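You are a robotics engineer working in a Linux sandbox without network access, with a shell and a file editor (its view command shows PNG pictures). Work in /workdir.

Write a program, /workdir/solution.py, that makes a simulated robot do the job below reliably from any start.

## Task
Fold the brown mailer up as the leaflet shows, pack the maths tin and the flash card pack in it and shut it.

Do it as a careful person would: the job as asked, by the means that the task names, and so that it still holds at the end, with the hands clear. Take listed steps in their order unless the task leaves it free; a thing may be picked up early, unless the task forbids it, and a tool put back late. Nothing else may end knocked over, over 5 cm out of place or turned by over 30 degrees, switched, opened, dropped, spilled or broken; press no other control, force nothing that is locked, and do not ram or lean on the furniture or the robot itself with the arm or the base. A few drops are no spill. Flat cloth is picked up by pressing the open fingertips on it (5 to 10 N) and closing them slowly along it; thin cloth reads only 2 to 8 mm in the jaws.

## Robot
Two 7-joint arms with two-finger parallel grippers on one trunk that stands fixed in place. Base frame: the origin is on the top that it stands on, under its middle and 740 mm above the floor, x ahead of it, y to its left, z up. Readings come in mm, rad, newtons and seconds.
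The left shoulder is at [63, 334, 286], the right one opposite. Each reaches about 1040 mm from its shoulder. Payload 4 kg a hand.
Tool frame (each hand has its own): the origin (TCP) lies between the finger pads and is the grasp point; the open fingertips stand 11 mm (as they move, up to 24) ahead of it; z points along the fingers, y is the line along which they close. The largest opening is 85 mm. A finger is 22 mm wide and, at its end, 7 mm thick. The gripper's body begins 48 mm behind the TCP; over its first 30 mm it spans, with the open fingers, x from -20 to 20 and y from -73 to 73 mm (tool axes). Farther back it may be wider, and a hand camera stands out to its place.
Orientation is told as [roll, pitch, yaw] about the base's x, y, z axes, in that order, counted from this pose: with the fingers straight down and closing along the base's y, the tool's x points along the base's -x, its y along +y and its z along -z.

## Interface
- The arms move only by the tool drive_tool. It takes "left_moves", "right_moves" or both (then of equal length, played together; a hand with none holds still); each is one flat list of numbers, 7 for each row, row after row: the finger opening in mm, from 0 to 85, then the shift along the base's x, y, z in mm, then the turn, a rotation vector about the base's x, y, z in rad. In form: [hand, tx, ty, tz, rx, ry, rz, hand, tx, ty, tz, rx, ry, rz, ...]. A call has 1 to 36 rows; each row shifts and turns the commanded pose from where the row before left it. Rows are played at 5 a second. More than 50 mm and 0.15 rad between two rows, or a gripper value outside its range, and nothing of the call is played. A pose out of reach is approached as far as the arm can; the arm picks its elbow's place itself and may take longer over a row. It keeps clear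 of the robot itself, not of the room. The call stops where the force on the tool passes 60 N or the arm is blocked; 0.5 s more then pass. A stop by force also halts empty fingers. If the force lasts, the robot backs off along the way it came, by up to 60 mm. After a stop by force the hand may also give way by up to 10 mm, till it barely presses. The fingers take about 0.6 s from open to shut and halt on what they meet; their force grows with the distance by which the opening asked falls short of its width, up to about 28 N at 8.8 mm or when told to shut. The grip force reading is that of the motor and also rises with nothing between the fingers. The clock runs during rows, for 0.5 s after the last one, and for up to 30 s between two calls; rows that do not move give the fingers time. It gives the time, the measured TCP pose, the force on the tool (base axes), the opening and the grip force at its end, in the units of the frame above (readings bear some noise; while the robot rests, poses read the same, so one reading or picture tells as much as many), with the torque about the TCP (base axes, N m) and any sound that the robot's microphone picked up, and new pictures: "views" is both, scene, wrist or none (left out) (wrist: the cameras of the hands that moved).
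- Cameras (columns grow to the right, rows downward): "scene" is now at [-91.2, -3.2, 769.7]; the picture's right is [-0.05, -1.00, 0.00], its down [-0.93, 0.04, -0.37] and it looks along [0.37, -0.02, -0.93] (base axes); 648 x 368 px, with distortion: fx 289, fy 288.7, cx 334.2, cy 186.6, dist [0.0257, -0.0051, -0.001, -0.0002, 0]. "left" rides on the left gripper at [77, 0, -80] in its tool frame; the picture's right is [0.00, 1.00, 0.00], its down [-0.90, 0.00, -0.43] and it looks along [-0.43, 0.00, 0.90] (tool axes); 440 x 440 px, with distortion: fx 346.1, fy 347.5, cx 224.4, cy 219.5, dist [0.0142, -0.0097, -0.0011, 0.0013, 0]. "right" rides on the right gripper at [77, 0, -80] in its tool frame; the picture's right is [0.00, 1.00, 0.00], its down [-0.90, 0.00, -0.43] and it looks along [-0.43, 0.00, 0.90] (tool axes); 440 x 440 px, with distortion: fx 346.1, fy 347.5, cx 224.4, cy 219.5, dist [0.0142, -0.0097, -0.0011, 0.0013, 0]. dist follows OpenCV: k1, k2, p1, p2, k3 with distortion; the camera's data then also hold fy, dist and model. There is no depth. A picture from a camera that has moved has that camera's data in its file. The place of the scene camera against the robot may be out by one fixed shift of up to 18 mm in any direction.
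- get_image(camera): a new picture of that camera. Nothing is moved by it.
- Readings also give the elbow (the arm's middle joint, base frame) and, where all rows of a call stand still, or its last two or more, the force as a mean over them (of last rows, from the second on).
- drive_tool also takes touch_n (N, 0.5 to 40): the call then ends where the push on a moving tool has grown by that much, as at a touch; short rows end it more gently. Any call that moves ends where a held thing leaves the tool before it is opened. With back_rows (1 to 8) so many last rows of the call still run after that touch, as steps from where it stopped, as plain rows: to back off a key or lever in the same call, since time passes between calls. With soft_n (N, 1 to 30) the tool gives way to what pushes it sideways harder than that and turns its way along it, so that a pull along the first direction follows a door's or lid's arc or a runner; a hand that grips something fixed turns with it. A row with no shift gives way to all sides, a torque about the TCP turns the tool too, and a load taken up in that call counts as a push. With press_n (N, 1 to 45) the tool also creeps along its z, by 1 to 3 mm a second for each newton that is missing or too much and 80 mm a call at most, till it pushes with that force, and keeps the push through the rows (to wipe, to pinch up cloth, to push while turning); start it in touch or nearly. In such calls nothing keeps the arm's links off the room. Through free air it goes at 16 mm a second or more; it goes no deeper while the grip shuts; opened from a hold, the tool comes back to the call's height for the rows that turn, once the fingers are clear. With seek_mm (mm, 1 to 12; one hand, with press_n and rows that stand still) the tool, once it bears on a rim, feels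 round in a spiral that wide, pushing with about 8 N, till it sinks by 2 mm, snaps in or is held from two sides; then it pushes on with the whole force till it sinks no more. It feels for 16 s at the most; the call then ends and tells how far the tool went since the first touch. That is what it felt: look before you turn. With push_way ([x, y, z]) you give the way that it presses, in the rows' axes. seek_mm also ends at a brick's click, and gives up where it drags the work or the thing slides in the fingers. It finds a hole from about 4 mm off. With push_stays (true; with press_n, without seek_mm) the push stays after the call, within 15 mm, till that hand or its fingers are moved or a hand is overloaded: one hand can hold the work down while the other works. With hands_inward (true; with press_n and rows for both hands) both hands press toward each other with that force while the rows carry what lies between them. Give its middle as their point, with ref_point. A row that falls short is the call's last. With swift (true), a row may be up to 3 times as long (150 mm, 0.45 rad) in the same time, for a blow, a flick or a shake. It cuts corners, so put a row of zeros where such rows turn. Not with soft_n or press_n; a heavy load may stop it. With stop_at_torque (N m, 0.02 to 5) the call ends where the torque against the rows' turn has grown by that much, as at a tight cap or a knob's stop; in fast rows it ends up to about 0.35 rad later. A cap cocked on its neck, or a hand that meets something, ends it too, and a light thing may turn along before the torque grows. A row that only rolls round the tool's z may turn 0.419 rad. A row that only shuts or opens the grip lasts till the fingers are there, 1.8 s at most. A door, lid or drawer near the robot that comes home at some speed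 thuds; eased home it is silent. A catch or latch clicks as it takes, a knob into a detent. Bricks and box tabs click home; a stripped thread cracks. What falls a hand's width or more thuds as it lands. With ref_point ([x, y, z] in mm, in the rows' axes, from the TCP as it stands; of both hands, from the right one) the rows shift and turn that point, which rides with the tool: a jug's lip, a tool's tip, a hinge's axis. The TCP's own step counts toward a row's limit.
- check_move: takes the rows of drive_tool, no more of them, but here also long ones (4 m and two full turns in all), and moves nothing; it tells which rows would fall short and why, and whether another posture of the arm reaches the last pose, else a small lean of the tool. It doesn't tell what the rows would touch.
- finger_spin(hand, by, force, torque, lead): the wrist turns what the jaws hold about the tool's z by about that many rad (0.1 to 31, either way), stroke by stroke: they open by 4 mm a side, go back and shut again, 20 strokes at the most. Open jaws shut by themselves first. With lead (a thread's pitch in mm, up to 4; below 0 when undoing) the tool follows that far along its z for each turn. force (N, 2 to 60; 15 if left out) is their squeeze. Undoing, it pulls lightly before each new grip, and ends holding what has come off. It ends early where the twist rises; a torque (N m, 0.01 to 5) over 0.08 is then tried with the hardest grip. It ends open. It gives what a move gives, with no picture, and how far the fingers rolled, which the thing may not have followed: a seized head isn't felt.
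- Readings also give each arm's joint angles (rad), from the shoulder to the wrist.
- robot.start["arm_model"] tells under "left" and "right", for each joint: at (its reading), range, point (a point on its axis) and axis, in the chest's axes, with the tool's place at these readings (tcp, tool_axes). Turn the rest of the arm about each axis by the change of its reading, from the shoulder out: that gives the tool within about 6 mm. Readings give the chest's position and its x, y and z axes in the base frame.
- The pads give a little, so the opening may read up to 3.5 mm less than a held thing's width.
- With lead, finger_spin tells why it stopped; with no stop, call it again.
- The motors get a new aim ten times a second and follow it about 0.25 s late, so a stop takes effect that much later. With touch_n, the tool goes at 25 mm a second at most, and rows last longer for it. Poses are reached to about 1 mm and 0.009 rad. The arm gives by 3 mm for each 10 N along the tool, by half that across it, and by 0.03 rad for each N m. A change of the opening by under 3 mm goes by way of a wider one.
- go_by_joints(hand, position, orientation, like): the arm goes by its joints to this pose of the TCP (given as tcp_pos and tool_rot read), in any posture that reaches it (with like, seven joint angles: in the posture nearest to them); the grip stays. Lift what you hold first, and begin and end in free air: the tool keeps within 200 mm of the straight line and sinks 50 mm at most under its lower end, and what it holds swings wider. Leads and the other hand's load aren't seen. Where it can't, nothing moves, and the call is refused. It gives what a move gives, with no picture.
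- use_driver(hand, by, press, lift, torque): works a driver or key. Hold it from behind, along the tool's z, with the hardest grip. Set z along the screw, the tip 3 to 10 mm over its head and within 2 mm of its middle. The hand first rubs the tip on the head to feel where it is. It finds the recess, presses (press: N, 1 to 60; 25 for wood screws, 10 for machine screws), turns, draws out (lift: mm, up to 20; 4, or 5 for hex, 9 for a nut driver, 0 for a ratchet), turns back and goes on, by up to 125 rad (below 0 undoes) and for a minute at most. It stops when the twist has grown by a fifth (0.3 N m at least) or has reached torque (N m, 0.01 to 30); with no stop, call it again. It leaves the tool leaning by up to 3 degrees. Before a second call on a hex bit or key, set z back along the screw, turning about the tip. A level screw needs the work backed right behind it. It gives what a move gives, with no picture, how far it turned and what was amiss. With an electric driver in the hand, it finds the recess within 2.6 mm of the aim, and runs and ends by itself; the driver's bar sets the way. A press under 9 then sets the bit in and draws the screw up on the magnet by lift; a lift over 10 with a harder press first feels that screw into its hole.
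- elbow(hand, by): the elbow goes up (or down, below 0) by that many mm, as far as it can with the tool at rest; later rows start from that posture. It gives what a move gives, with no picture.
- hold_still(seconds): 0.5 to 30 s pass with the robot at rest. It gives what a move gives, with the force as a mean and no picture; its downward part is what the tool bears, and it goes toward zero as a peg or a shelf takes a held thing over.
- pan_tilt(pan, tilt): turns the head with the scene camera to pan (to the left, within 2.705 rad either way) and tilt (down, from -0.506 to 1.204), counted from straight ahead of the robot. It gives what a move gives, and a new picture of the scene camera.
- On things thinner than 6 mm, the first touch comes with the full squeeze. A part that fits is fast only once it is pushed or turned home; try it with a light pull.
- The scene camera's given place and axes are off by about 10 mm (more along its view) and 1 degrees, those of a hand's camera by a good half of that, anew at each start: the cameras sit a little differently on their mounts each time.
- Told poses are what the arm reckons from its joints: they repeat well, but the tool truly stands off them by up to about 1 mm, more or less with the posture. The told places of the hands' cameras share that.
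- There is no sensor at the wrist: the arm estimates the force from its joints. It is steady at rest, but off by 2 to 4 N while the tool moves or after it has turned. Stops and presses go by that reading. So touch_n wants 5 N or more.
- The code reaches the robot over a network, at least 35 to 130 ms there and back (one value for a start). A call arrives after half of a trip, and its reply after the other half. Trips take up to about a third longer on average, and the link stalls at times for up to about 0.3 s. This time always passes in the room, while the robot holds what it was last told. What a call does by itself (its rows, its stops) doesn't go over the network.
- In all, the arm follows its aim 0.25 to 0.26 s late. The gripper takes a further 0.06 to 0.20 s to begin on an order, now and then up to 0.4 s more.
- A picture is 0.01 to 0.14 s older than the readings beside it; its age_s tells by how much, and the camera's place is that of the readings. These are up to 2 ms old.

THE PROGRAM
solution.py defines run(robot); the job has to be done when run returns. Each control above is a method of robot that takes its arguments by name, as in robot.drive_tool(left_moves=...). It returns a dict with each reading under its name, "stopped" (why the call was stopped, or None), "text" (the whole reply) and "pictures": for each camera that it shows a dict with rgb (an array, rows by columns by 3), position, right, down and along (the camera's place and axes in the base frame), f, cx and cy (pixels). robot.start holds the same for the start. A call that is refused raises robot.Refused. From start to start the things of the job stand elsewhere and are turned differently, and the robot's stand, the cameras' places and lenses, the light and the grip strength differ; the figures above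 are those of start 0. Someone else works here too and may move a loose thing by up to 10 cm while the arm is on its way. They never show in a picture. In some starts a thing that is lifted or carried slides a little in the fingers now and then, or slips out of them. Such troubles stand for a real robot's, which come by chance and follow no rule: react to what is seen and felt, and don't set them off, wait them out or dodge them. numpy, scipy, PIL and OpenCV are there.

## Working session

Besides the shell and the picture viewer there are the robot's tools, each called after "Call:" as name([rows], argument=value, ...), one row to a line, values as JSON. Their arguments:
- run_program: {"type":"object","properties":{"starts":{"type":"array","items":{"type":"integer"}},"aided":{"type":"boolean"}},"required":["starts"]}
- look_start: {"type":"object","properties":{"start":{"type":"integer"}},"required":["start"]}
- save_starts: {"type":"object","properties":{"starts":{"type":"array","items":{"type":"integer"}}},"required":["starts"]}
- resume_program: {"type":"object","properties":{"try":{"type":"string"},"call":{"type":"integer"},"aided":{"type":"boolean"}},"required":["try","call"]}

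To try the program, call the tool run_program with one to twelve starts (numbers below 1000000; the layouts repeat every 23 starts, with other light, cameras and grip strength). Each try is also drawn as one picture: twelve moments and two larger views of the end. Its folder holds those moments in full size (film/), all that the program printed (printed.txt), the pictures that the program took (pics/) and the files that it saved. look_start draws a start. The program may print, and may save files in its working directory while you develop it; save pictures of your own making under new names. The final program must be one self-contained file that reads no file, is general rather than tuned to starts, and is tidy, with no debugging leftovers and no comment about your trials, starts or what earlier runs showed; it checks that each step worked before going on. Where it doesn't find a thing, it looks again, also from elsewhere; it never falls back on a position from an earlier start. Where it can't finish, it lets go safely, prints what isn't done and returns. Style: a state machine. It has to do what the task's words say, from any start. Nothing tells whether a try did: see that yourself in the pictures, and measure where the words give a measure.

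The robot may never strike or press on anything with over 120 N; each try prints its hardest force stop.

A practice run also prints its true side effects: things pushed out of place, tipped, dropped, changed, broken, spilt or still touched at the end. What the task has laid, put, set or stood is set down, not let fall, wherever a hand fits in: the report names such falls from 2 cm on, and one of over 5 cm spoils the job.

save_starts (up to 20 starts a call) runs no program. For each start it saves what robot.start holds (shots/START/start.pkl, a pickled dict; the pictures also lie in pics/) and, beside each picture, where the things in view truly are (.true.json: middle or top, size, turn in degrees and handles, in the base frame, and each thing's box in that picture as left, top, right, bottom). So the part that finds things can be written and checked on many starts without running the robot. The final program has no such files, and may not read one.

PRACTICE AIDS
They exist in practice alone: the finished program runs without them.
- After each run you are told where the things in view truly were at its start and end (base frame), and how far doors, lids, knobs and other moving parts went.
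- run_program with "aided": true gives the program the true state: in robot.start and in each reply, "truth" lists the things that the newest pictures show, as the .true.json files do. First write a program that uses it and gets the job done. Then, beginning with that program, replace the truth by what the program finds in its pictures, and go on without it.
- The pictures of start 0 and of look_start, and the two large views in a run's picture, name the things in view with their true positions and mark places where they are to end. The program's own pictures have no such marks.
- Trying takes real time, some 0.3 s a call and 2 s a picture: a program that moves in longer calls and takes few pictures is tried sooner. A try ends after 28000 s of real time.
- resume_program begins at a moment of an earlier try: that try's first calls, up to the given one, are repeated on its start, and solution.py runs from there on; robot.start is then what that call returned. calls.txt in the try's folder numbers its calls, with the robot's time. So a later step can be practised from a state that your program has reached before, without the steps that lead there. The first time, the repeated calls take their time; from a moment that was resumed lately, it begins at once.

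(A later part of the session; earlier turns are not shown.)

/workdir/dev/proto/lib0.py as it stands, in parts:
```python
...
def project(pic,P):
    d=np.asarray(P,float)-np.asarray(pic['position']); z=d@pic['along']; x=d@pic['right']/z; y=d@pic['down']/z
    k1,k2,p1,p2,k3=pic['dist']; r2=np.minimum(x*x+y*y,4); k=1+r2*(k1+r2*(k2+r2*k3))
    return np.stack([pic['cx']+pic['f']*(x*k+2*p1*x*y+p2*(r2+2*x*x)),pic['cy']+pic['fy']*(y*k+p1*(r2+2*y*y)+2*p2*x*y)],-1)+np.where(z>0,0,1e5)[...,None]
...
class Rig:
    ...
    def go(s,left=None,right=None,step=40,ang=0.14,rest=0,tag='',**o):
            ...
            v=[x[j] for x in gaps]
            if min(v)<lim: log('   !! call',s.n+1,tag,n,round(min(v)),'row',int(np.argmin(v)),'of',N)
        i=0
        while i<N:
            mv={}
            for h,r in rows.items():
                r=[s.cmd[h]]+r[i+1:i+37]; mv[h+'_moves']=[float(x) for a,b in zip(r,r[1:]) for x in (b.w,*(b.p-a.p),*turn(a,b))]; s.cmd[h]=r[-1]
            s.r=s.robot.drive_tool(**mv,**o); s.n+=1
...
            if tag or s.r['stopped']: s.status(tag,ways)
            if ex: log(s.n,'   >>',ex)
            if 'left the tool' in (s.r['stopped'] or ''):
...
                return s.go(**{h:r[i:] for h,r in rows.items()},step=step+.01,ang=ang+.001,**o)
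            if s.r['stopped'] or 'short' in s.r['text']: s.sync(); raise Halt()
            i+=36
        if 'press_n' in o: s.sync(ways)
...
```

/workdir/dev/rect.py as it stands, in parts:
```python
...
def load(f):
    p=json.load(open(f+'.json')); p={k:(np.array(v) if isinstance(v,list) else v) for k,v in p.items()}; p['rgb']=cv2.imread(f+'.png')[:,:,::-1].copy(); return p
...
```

View /workdir/pics/a.png

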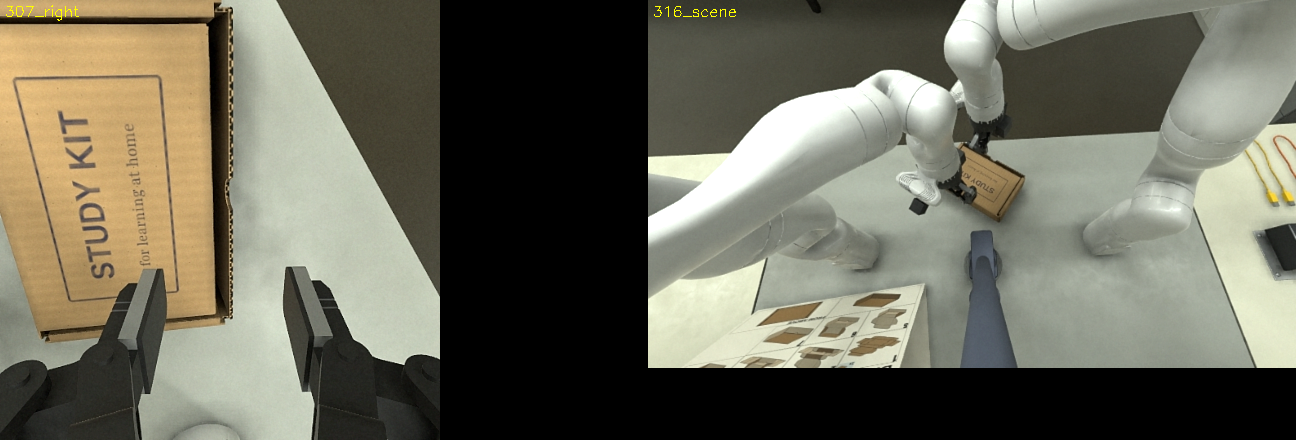

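```bash
cd /workdir; cat dev/top.py; ls shots/0 shots/0/pics; python3 - <<'E'
import sys; sys.path.insert(0,'dev')
from lib0 import *
ims=[]
for n in range(23):
    p=pickle.load(open(f'shots/{n}/start.pkl','rb'))['pictures']['scene']
    k=4.4; Xs,Ys=np.meshgrid(np.arange(520,-330,-k),np.arange(800,-800,-k),indexing='ij')
    uv=project(p,np.stack([Xs,Ys,0*Xs],-1)).astype('f4'); im=cv2.remap(p['rgb'],uv[...,0],uv[...,1],1)[:,:,::-1]
    im=np.clip(im*(200/np.percentile(im,95)),0,255).astype('u1').copy(); cv2.putText(im,str(n),(4,16),0,.6,(0,255,255),2)
    for x,y in ((215,-430),(215,430)): cv2.circle(im,(int((800-y)/k),int((520-x)/k)),18,(0,0,255))
    ims.append(im)
ims.append(0*im); cv2.imwrite('pics/a.png',np.vstack([np.hstack(ims[i:i+4]) for i in range(0,24,4)]))
print(p.keys())
E
```

```text
from lib0 import *
ims=[]
X,Y=np.meshgrid(np.arange(500,-300,-3.),np.arange(650,-650,-3.),indexing='ij')
for s in range(23):
    p=pickle.load(open(f'/workdir/shots/{s}/start.pkl','rb'))['pictures']['scene']
    uv=project(p,np.stack([X,Y,0*X],-1)).astype('f4')
    im=np.clip(cv2.remap(p['rgb'],uv[...,0],uv[...,1],1)[:,:,::-1]*1.5,0,255).astype('uint8').copy()
    for x in (0,300,400): cv2.line(im,(0,(500-x)//3),(500,(500-x)//3),(0,0,200))
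    cv2.putText(im,str(s),(5,20),0,0.7,(0,255,255),2); ims.append(im)
ims.append(im*0)
cv2.imwrite('/workdir/pics/a.png',np.vstack([np.hstack(ims[4*i:4*i+4]) for i in range(6)]))
shots/0:
pics
start.pkl

shots/0/pics:
000_left.json
000_left.png
000_left.true.json
000_right.json
000_right.png
000_right.true.json
000_scene.json
000_scene.png
000_scene.true.json
dict_keys(['position', 'right', 'down', 'along', 'f', 'cx', 'cy', 'fy', 'dist', 'model', 'age_s', 'rgb'])
```

View /workdir/pics/a.png

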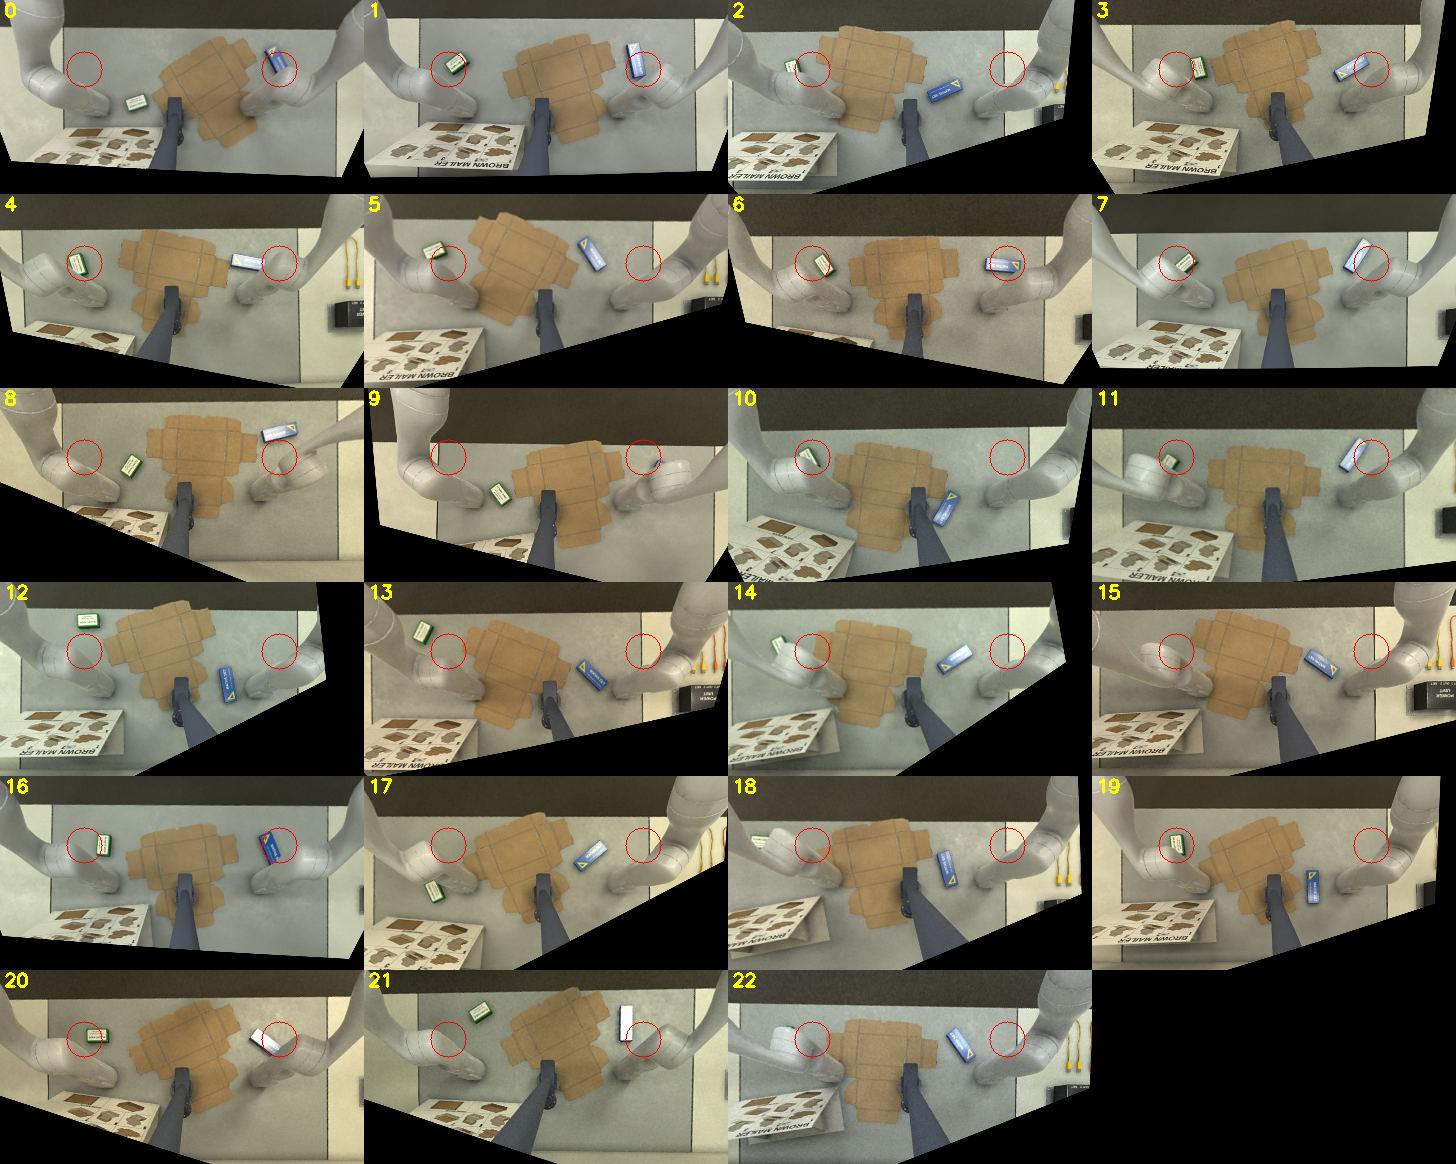

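```bash
cd /workdir; ls; ls dev dev/proto; cat dev/lib0.py
```

```text
dev
pics
runs
shots
solution.py
start0
dev:
dry.py
exp.py
exp_old.py
last.sh
lib0.py
lib1.py
lib1_old.py
mk.sh
mont.py
planar.py
proto
rect.py
t.py
top.py

dev/proto:
exp.py
lib0.py
lib1.py
import numpy as np, cv2, pickle, re
from scipy.spatial.transform import Rotation as Rot
R0=np.diag([-1.,1.,-1.])
def rot_of(rpy): return Rot.from_euler('xyz',rpy).as_matrix()@R0
def rpy_of(R): return Rot.from_matrix(R@R0).as_euler('xyz')
def unit(v): v=np.array(v,float); return v/np.linalg.norm(v)
def look_pose(cam,target,up):
    al=unit(np.array(target,float)-cam); dn=-np.array(up,float); dn=unit(dn-al*(dn@al)); rt=np.cross(dn,al)
    C=np.array([[0,1,0],[-.9025,0,-.4307],[-.4307,0,.9025]]).T
    R=np.array([rt,dn,al]).T@C.T
    return np.array(cam)-R@[77,0,-80],R
def project(pic,P):
    d=np.asarray(P,float)-np.asarray(pic['position']); z=d@pic['along']; x=d@pic['right']/z; y=d@pic['down']/z
    k1,k2,p1,p2,k3=pic['dist']; r2=np.minimum(x*x+y*y,4); k=1+r2*(k1+r2*(k2+r2*k3))
    return np.stack([pic['cx']+pic['f']*(x*k+2*p1*x*y+p2*(r2+2*x*x)),pic['cy']+pic['fy']*(y*k+p1*(r2+2*y*y)+2*p2*x*y)],-1)+np.where(z>0,0,1e5)[...,None]
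np.set_printoptions(precision=1,suppress=True,linewidth=200)
def log(*a):
    with open('log.txt','a') as f: print(*a,file=f)
def frame(z,x):
    z=unit(z); x=np.array(x,float); x=unit(x-z*(x@z)); return np.array([x,np.cross(z,x),z]).T
def Rv(axis,deg): return Rot.from_rotvec(unit(axis)*np.radians(deg)).as_matrix()
def down(head): return frame([0,0,-1],[np.cos(np.radians(head)),np.sin(np.radians(head)),0])
class Pose:
    def __init__(s,p,R,w): s.p=np.array(p,float); s.R=R; s.w=float(w)
    def moved(s,d): return Pose(s.p+d,s.R,s.w)
    def grip(s,w): return Pose(s.p,s.R,w)
    def at(s,z): return Pose([s.p[0],s.p[1],z],s.R,s.w)
def turn(a,b): return Rot.from_matrix(b.R@a.R.T).as_rotvec()
def blend(a,b,t): return Pose(a.p+(b.p-a.p)*t,Rot.from_rotvec(turn(a,b)*t).as_matrix()@a.R,a.w+(b.w-a.w)*t)
def nrows(a,b,step,ang): return int(max(1,np.ceil(np.linalg.norm(b.p-a.p)/step),np.ceil(np.linalg.norm(turn(a,b))/ang),np.ceil(abs(a.w-b.w)/30)))
class Rig:
    def __init__(s,robot):
        s.robot=robot; s.r=robot.start; s.cmd={}; s.truth={}; s.sync(); s.n=0; s.note(s.r)
    def meas(s,h): return Pose(s.r[h+'_tcp_pos'],rot_of(s.r[h+'_tool_rot']),min(85,max(0,s.r[h+'_width'])))
    def sync(s,hands=('left','right')):
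        for h in hands:
            m=s.meas(h); s.cmd[h]=m.grip(s.cmd[h].w) if h in s.cmd else m
    def note(s,r):
        s.seen=[]
        for t in r.get('truth') or []:
            n=t['name'].replace('brown mailer ',''); s.truth[n]=t; s.seen.append(n)
    def F(s,h): return np.array(s.r[h+'_contact_force'])
    def status(s,tag,hands=('left','right')):
        for h in hands:
            m=s.meas(h); log(f"{s.n} {tag} t={s.r['clock']} {h[0]} p",m.p,'err',m.p-s.cmd[h].p,'%.1fd'%np.degrees(np.linalg.norm(turn(m,s.cmd[h]))),'F',s.F(h),'w',s.r[h+'_width'],'q',np.array(s.r[h+'_joint angles']),(s.r['stopped'] or '')[:110])
    def go(s,left=None,right=None,step=40,ang=0.14,rest=0,tag='',**o):
        ways={h:(w if isinstance(w,list) else [w]) for h,w in (('left',left),('right',right)) if w is not None}
        rows={h:[s.cmd[h]] for h in ways}
        for k in range(max(map(len,ways.values()))):
            leg={h:(rows[h][-1],w[min(k,len(w)-1)]) for h,w in ways.items()}
            n=max(nrows(a,b,step,ang) for a,b in leg.values())
            for h,(a,b) in leg.items(): rows[h]+=[blend(a,b,(i+1)/n) for i in range(n)]
        for h in rows: rows[h]+=[rows[h][-1]]*rest
        N=len(rows[h])-1
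        for h,r in rows.items():
            d=min(np.linalg.norm(P.p-P.R[:,2]*309.5-[63,334 if h=='left' else -334,286]) for P in r)
            if d<248: log('   !! wrist near shoulder',h,round(d))
        gaps=[clearance(*[rows[h][i] if h in rows else s.cmd[h] for h in ('left','right')]) for i in range(N+1)]
        for j,(n,lim) in enumerate((('hands',8),('post',8),('table',-3))):
            v=[x[j] for x in gaps]
            if min(v)<lim: log('   !! call',s.n+1,tag,n,round(min(v)),'row',int(np.argmin(v)),'of',N)
        i=0
        while i<N:
            mv={}
            for h,r in rows.items():
                r=[s.cmd[h]]+r[i+1:i+37]; mv[h+'_moves']=[float(x) for a,b in zip(r,r[1:]) for x in (b.w,*(b.p-a.p),*turn(a,b))]; s.cmd[h]=r[-1]
            s.r=s.robot.drive_tool(**mv,**o); s.n+=1
            ex=[l for l in s.r['text'].split('\n') if not l.startswith(('left_','right_','clock','chest','head','pictures','stops so','left joints allow','right joints allow','stopped'))]
            if tag or s.r['stopped']: s.status(tag,ways)
            if ex: log(s.n,'   >>',ex)
            if 'left the tool' in (s.r['stopped'] or ''):
                s.sync(ways); i+=int(re.search(r'row (\d+)',s.r['stopped']).group(1))
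                return s.go(**{h:r[i:] for h,r in rows.items()},step=step+.01,ang=ang+.001,**o)
            if s.r['stopped'] or 'short' in s.r['text']: s.sync(); raise Halt()
            i+=36
        if 'press_n' in o: s.sync(ways)
        return s.r['stopped']
    def look(s,*cams):
        out=[];seen=[]
        for c in cams:
            r=s.robot.get_image(camera=c); s.n+=1; s.note(r); out.append(r['pictures'][c]); seen+=s.seen
        m=s.truth.get('brown mailer')
        if m: log(s.n,'   LOOK',cams,m['centre'],m['yaw'],m['tilt'],'' if 'brown mailer' in seen else '(old)',{''.join(w[0] for w in n.split()):s.truth[n]['now'] for n in sorted(set(seen)) if abs(s.truth[n].get('now',0))>.25})
        return out
def reach(w): return 23.8+57.15*(np.sqrt(1-(w/114.3-0.11)**2)-0.994)
class Box:
    def __init__(s,x,y,yaw): s.o=np.array([x,y,0.]); s.yaw=yaw; s.R=Rv([0,0,1],yaw)
    def pt(s,p): return s.o+s.R@np.array(p,float)
    def tip(s,p,R,w,off=(0,0,0)):
        R=s.R@R; return Pose(s.pt(p)-R@(np.array(off,float)+[0,0,reach(w)]),R,w)
def lean(head,toward,deg):
    t=np.radians(toward); return Rv([-np.sin(t),np.cos(t),0],deg)@down(head)

def spheres(P):
    w=P.w; S=[(0,0,z,42) for z in range(-100,-350,-35)]+[(72,0,-85,28),(52,0,-172,22),(0,0,-62,21)]
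    for k in (-1,1): S+=[(0,k*(w/2+6),0,10),(0,k*(w/2+6),-15,11),(0,k*(22+.35*w),-35,16),(0,k*52,-62,21),(0,k*25,-62,21),(52,k*28,-172,22)]
    S=np.array(S,float); return S[:,:3]@P.R.T+P.p,S[:,3]
POST=np.array([(0,0,z,25) for z in range(20,800,30)]+[(0,0,0,43),(25,0,140,28),(48,0,140,28)]+[(60,k*332,z,48) for k in (-1,1) for z in range(0,320,40)],float)
def clearance(L,R):
    (a,ra),(b,rb)=spheres(L),spheres(R); c,rc=np.vstack([a,b]),np.r_[ra,rb]
    d=lambda a,ra,b,rb:(np.linalg.norm(a[:,None]-b,axis=2)-ra[:,None]-rb).min()
    return d(a,ra,b,rb),d(c,rc,POST[:,:3],POST[:,3]),(c[:,2]-rc).min()

class Halt(Exception): pass
DRY=False
```

```bash
cd /workdir; cat dev/lib1.py; cat dev/mk.sh dev/last.sh
```

```text
X,Y,Z=np.eye(3)
def cs(a): return np.cos(np.radians(a)),np.sin(np.radians(a))
def swing(P,point,axis,deg):
    R=Rv(axis,deg); return Pose(point+R@(P.p-point),R@P.R,P.w)
def show(g,tag,cams=('scene',)):
    seen=[]
    for c in cams: g.note(g.robot.get_image(camera=c)); g.n+=1; seen+=g.seen
    if not seen: return
    m=g.truth.get('brown mailer'); i=lambda v:','.join(str(round(x)) for x in v)
    log(g.n,tag,(i(m['centre']),round(m['yaw']-90),m['tilt']) if 'brown mailer' in seen else '',' '.join(''.join(w[0] for w in n.split())+'=%d'%round(g.truth[n]['now']) for n in sorted(set(seen)) if abs(g.truth[n].get('now',0))>3),'|',*[f"{h[0]} e {i(g.meas(h).p-g.cmd[h].p)} F {i(g.F(h))} w {g.r[h+'_width']}" for h in ('left','right')])
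def scoop(g,B,hand,v0,m=-1):
    def P(f,u,z,yaw,roll,ln):
        R=Rv(Z,m*yaw)@Rv(Y,ln)@Rv(X,m*roll)@down(0); f*=m
        return B.tip([66.5+u,v0+f*33.5,z],R,60,(-11,-f*33.5,0))
    go=lambda way,**k:g.go(**{hand:way},**k)
    go([P(1,72,z,4,-.7,-1) for z in (80,30,6)]); go([P(1,70,-1.2,4,-.7,-1),P(1,56.5,-1.2,4,-.7,-1)],step=3,rest=1)
    go([P(1,56,4.5,4,4.5,-1),P(1,56,5,0,4.7,-1),P(-1,56,-.5,-4,4.7,0)]+[P(-1,54,22*cs(l)[1]-.5,-4,4.7,l) for l in (8,16,25,33)],step=2,ang=.04); show(g,'pivot',(hand,))
    arc=lambda a,r:P(-1,r*cs(a)[0],r*cs(a)[1],0,0,35)
    go([P(-1,52,16,-4,4.7,35),arc(30,52)],step=3,ang=.05)
    go([arc(a,52) for a in (45,60,75,90,102,80,60,45,35)]+[arc(30,90),arc(50,150)],step=12)

HAND={-1:'right',1:'left'}
def ease(P,s,room=256):
    tip=P.p+P.R[:,2]*reach(P.w); sh=np.array([63,334*s,286.])
    for _ in range(45):
        d=P.p-P.R[:,2]*309.5-sh
        if np.linalg.norm(d)>=room: break
        P=swing(P,tip,np.cross(-P.R[:,2],d),1)
    return P
def pinch(B,th=90,w=0,v=70,z=33,ln=0):
    return swing(B.tip([66.5,v,z],lean(-90,-90,ln),w),B.pt([66.5,0,1.5]),B.R@Y,90-th)
def tilt(B,P,s,deg,pv=240): return swing(P,B.pt([0,-s*pv,0]),B.R@X,s*deg)
def between(A,B,n): return [Box(*(A.o+(B.o-A.o)*t)[:2],A.yaw+(B.yaw-A.yaw)*t) for t in np.arange(1,n+1)/n]
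def carried(P,A,B): R=B.R@A.R.T; return Pose(B.o+R@(P.p-A.o),R@P.R,P.w)
def locate(g,tag='loc'):
    show(g,tag)
    if not DRY: m=g.truth['brown mailer']; g.B=Box(*m['centre'][:2],m['yaw']-90)
    return g.B
def carry(g,to,*hands):
    g.go(**{h:[carried(g.cmd[h],g.B,b) for b in between(g.B,to,4)] for h in hands},step=25,ang=.1); g.B=to
def hinge(B,P,deg): return swing(P,B.pt([66.5,0,1.5]),B.R@Y,deg)
def ears(g,B,s,back=-75,front=66.5):
    go=lambda way,**k:g.go(**{HAND[s]:way},**k)
    for e,u0 in ((1,front),(-1,back)):
        up=(abs(u0)-66.5)*1.2
        def E(a,r=42,dz=0):
            t=np.clip((a-30)/60,0,1)*(e<0); k=s*(90-45*t)
            return ease(B.tip([u0-e*r*cs(a)[1],s*(101+r*cs(a)[0]),28+up*max(0,cs(a)[1])+dz],lean(k,k,38-12*t),0),s)
        go([E(-25,110,50),E(-30,80),E(-45)]); go([E(a) for a in (0,30,60,90,115,135)],step=12,rest=8); show(g,'ear')
        go([E(a) for a in (115,90,60,35)]+[E(30,90)],step=15); show(g,'ear free')
def lift_flap(g,B,s):
    h,o=HAND[s],HAND[-s]; dn=g.cmd[o]
    go=lambda way,**k:g.go(**{h:way},**k)
    T=lambda x,z:B.tip([0,s*(108.2+x),z],lean(90*s,90*s,42),0)
    A=lambda a,r:T(r*cs(a)[0],r*cs(a)[1])
    go([T(170,70)]); g.go(**{o:tilt(B,dn,s,8),h:T(165,10)},ang=.06); show(g,'tilt')
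    go(T(106,10),step=15); g.go(**{o:dn},ang=.05,step=15)
    go([A(a,102) for a in (20,40,60,80)],step=15,rest=5); show(g,'up')
    go([A(60,102),A(35,102),A(25,160)],step=20); show(g,'rest')
def roll(g,B,s):
    h=HAND[s]; go=lambda way,**k:g.go(**{h:way},**k)
    T=lambda x,z,ln=25,w=50:B.tip([0,s*(108.2+x),z],lean(0,90*s,ln),w,(0,s*w/2,0))
    go([T(150,130),T(140,50)]); go([T(100,60),T(70,88),T(40,106),T(10,112)],step=15)
    go([T(*k) for k in ((-12,104,25,50),(-28,90,22,50),(-38,68,18,48),(-36,52,12,42),(-33,36,6,37),(-28,17,0,31))],step=6,ang=.07); show(g,'deep')
    for k in ((-20,18,0,22),(-13,19,0,14),(-4,20,0,0),(-4,20,4,0),(-4,20,-3,0),(-4,18,0,0)):
        go(T(*k),step=4,rest=2); show(g,k)

def lid_frame(B,back=85,fold=0):
    F=Box(0,0,0); F.o=B.pt([-66.5-62.5*cs(back)[0],0,1.5+62.5*cs(back)[1]]); F.R=B.R@Rv(Y,back-90+fold); return F
def wing(g,s):
    h,o=HAND[s],HAND[-s]; F=lid_frame(locate(g)); go=lambda way,**k:g.go(**{h:way},**k)
    H=lambda d,w:F.tip([0,-s*5,d],down(90*s),w)
    g.go(**{h:Pose([400,s*260,260],down(45*s),48),o:[g.cmd[o].grip(50).at(max(320,g.cmd[o].p[2])),H(215,50),H(140,50)]+[H(140,0)]*4}); show(g,'tuck held')
    carry(g,Box(240,0,-35*s),o); F=lid_frame(locate(g))
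    T=lambda n,x,w,d=72:ease(F.tip([n,s*(96.7+x),d],lean(90*s,90*s,45),w,(0,s*w/2,0)),s)
    go([T(20,100,48,110),T(-25,90,48,90),T(-25,33,48)]); show(g,'behind')
    for k in ((10,31,48),(28,19,48),(38,0,48),(36,-15,42),(28,-25,33),(16,-28,21)):
        go(T(*k),step=6); show(g,k)
    go(T(1.5,-28,0),step=6,rest=30); show(g,'squeezed',('scene',h))
    return [T(20,-26,26),T(36,-15,44),T(38,20,48),T(38,80,48,110)]
def vee(B,fold,t,w,gam,back=88,v=0):
    F=lid_frame(Box(0,0,0),back,fold); C=F.pt([0,v,129]); ed=F.R@Z; et=Rv(Y,t)@ed; ey=Rv(Y,gam)@X
    C=C+2*unit(ed-et)
    a,b=np.linalg.lstsq(np.array([ed,et]).T,w*ey,rcond=None)[0]
    return B.tip(C+(b*et-a*ed)/2,lean(90,0,gam),w)
cd /workdir; cat dev/lib0.py dev/lib1.py dev/exp.py > solution.py; echo "FROM,TO=${1:-0},${2:-99}" >> solution.py; python3 dev/dry.py
cd /workdir; cd $(ls -d runs/*|sort -V|tail -1); pwd; cat log.txt | cut -c1-${W:-260}
```

```bash
cd /workdir; cat dev/exp.py
```

```text
B0=Box(171,13.6,10); B1=Box(268,4,55)
def s_front(g):
    B=g.B=B0
    g.go(left=[Pose([400,250,300],down(-90),85),Pose([400,200,200],down(0),60)],right=[Pose([400,-200,300],down(90),85),Pose([300,-200,250],down(0),0),Pose([300,-120,200],down(-70),0)])
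    H=lambda z:B.tip([-5,-30,z],lean(-90,-90,14),0)
    g.go(right=[H(100),H(10)]); g.go(right=H(-3),step=4,rest=2)
    scoop(g,B,'left',12)
    g.go(right=[H(80),H(120).moved([30,-100,0]),Pose([400,-250,200],down(-30),0)])
    take(g,locate(g,'scooped')); carry(g,B1,'left')
def take(g,B):
    g.go(left=[pinch(B,50,50,z=110),pinch(B,50,50)]+[pinch(B,50,0)]*4+[pinch(B,70,0),pinch(B,90,0),pinch(B,90,0,z=30)],step=20); locate(g,'pinched')
    if g.r['left_width']<1 and not DRY: raise Halt()
def LIFT(B,a,r,v,L): return ease(B.tip([-66.5-r*cs(a)[0]-8*cs(a)[1],v,r*cs(a)[1]+3-5*cs(a)[0]],lean(50,-130,L),0),-1)
def s_back(g):
    B=locate(g); dn=g.cmd['left']; L=lambda *a:LIFT(B,*a)
    P=L(0,170,-75,68).at(36); out=B.R@[*cs(-130),0]
    g.go(left=tilt(B,dn,-1,11),right=[L(0,170,-75,25).moved(out*60+[120,0,0]).at(230),P.moved(out*60+[60,0,0]).at(100),P.moved(out*55)],ang=.12)
    g.go(right=P,step=15); show(g,'under')
    R=hinge(B,dn,40); g.go(left=[dn,hinge(B,dn,20),R,R.grip(50),R.grip(50),R.grip(50).moved(-60*R.R[:,2])],step=20,ang=.1); show(g,'released')
    H=lambda z:B.tip([20,40,z],lean(-90,0,12),0)
    g.go(left=[H(90),H(20)]); g.go(left=H(-3),step=5); show(g,'hold')
    g.go(right=[L(30,170,-75,68),L(60,170,-70,66),L(90,160,-55,60)],step=20); show(g,90)
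    g.go(right=[L(60,170,-70,66),L(25,170,-75,68)],step=25)
    g.go(left=H(90)); take(g,locate(g,'free'))
def s_back2(g):
    B=locate(g); dn=g.cmd['left']; L=lambda *a:LIFT(B,*a)
    g.go(right=[L(60,150,-70,66),L(80,110,-45,60),L(95,52,0,56)],step=20)
    def stroke(way,tag,rest=0): g.go(left=[hinge(B,dn,90-w[-1]) for w in way],right=[L(w[0],52,0,w[1]) for w in way],step=10,ang=.1,rest=rest); show(g,tag)
    stroke([(115,50,60),(140,36,42)],137,20); stroke([(120,48,55),(100,56,75),(80,62,90),(62,66,90)],'rest')
    g.go(right=[B.tip([-150,-200,60],lean(50,-130,65),0),B.tip([-100,-280,160],lean(0,-105,30),0),B.tip([0,-260,160],lean(-45,-90,25),0),B.tip([60,-240,120],lean(-90,-90,38),0)])
def s_right(g):
    locate(g); carry(g,Box(250,-10,30),'left','right'); B=locate(g)
    ears(g,B,-1); lift_flap(g,B,-1)
def s_swap(g):
    B=locate(g); g.go(right=[B.tip([60,-270,150],lean(-90,-90,25),0),pinch(B,90,40,-140,170,8)])
    carry(g,Box(240,0,0),'left','right'); B=locate(g)
    R=lambda w,z:pinch(B,90,w,-75,z,8)
    g.go(right=[R(40,110),R(40,33)]+[R(0,33)]*4,step=20); L=g.cmd['left'].grip(40)
    g.go(left=[L,L,L,L.moved([0,0,80])],right=[R(0,33)]*3+[R(0,30)]); locate(g,'swapped')
    g.go(left=[B.tip([80,170,180],down(-45),0),B.tip([110,200,180],down(30),0)])
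    carry(g,Box(255,10,-25),'left','right')
def s_left(g):
    B=locate(g); ears(g,B,1); lift_flap(g,B,1)
def s_press(g):
    B=locate(g); g.go(left=[B.tip([20,270,150],lean(70,90,25),0),B.tip([20,170,170],down(0),85)])
    carry(g,Box(230,-10,15),'left','right'); B=locate(g)
    F=lambda u,z:B.tip([u+46,108,z],down(90),85)
    g.go(left=[F(-50,140),F(-52,80)]); show(g,'above',('scene','left'))
    for u,z in ((-52,66),(-46,63),(-38,58),(-38,54)):
        g.go(left=F(u,z),step=4); show(g,z,('scene','left'))
    R=g.cmd['right'].grip(40); g.go(right=[R,R,R,R.moved([0,0,100]),B.tip([40,-200,170],down(-45),50)]); show(g,'held')
def s_roll1(g): roll(g,locate(g),-1)
def s_roll2(g):
    B=locate(g); g.go(left=[g.cmd['left'].moved([0,0,100]),B.tip([20,170,170],down(30),50)]); show(g,'free')
    carry(g,Box(230,10,-15),'left','right'); roll(g,locate(g),1)
    g.go(**{h:[g.cmd[h].grip(35)]*3+[g.cmd[h].grip(35).moved([0,0,90])] for h in g.cmd}); show(g,'done',('scene','left','right'))
def s_seat(g):
    B=locate(g); T=lambda s,z:B.tip([5,s*103,z],down(0),0)
    for z in (90,69,66,64,62,60,80):
        g.go(left=T(1,z),right=T(-1,z),step=10); show(g,z); log('      ',{k:v for k,v in g.r.items() if not k.startswith(('left','right','chest','head','text','pict','truth'))})
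    log(g.r['text'])
    p,R=look_pose(B.pt([170,-60,170]),B.pt([0,60,20]),[0,0,-1]); g.go(left=B.tip([50,220,200],down(0),85),right=[Pose(p,R,85).moved([0,0,60]),Pose(p,R,85)]); show(g,'look',('scene','right'))
def shift(g,h,I,D,L,dz=0):
    G=lambda F,z,w:F.tip([0,0,z+11*cs(L)[1]],lean(0,0,L),w); go=lambda way,**k:g.go(**{h:way},**k)
    c=G(I,3,54); go([G(I,130,75),c.grip(75)]+[c.grip(40)]*4); show(g,'got'); c=c.grip(40)
    K=carried(c,I,D).moved([0,0,dz]); go([c.moved([10,0,110]),K.moved([10,0,100]),K]+[K.grip(66)]*3+[K.moved([0,0,120]).grip(66)],step=25); show(g,'put')
def s_pack(g):
    B=locate(g); C=B.pt([3,0,0])[:2]
    g.go(right=Pose([400,-150,250],down(0),75))
    shift(g,'right',Box(187,-333,33),Box(290,-205,0),38); shift(g,'right',Box(290,-205,0),Box(*C,B.yaw+90),0,4); g.go(right=Pose([400,-250,250],down(30),60))
    shift(g,'left',Box(217,353,-4),Box(*C,B.yaw-90),19,21); g.go(left=Pose([400,250,250],down(-30),60))
def s_wing1(g):
    g.go(right=wing(g,-1),step=15); show(g,'wing free'); L=g.cmd['left'].grip(50); g.go(left=[L,L,L.moved([0,0,80]),Pose([400,260,320],down(0),48)])
def s_wing2(g): wing(g,1)
def s_tuck(g):
    B=locate(g); F=lid_frame(B); T=lambda n,d,w=0:F.tip([n,5,d],lean(90,180,8),w,(0,w/2,0))
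    R=g.cmd['right'].grip(30); g.go(right=[R,R,R.moved([0,0,65]),T(-22,205),T(-22,205),T(-18,172)],step=25)
    g.go(right=[T(10,170),T(28,158),T(39,140),T(41,126)],step=8); show(g,'creased')
    g.go(right=[T(39,145),T(30,180),T(30,180,44),T(30,180,44),T(30,180,44)],step=12); show(g,'off')
    g.go(right=[T(36,152,44),T(40,135,43),T(39,122,41)],step=6); show(g,'V')
    s=1; W=lambda n,x,w,d=72:ease(F.tip([n,s*(96.7+x),d],lean(90*s,90*s,45),w,(0,s*w/2,0)),s)
    g.go(left=[W(20,-26,26),W(36,-15,44),W(38,20,48),W(38,80,48,110)],step=15); show(g,'left free',('scene','left'))
def s_shut(g):
    B=locate(g); K=lambda u,z:B.tip([u,5,z],lean(180,180,3),70)
    g.go(right=[vee(B,f,103,w,gam) for f,gam,w in ((0,-12,42),(15,-2,42),(30,10,43),(45,22,44))],step=8,ang=.06); show(g,45)
    g.go(left=[B.tip([-95,160,170],lean(130,90,20),70),K(-100,120),K(-100,40)]); g.go(left=K(-82,40),step=6); show(g,'stop')
    for fold,gam in ((54,28),(62,33),(68,36),(74,38)):
        g.go(right=vee(B,fold,103,46,gam),step=6,ang=.06); show(g,fold)
        if g.F('right')[2]>20: raise Halt()
    P=lambda fold,gam:B.tip(lid_frame(Box(0,0,0),88,fold).pt([-2,0,102]),lean(90,0,gam),46,(0,-25,0))
    for fold,gam in ((77,10),(84,-8),(91,-8)):
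        g.go(right=P(fold,gam),step=5,ang=.06); show(g,fold)
    g.go(right=g.cmd['right'].moved([0,0,100]),left=[K(-100,60),K(-100,160)],rest=10); show(g,'end',('scene','right'))
    for i in range(3): g.robot.hold_still(seconds=30); show(g,'later')
STAGES=[s_front,s_back,s_back2,s_right,s_swap,s_left,s_press,s_roll1,s_roll2,s_seat,s_pack,s_wing1,s_wing2,s_tuck,s_shut]
def run(robot):
    g=Rig(robot)
    for i,f in enumerate(STAGES):
        if i>TO: break
        if i<FROM and not DRY:
            for h in g.cmd: g.cmd[h].w=0 if g.cmd[h].w<14 else g.cmd[h].w
            continue
        try: f(g)
        except Halt: return
        log('==',i,f.__name__,'ends at call',g.n)
```

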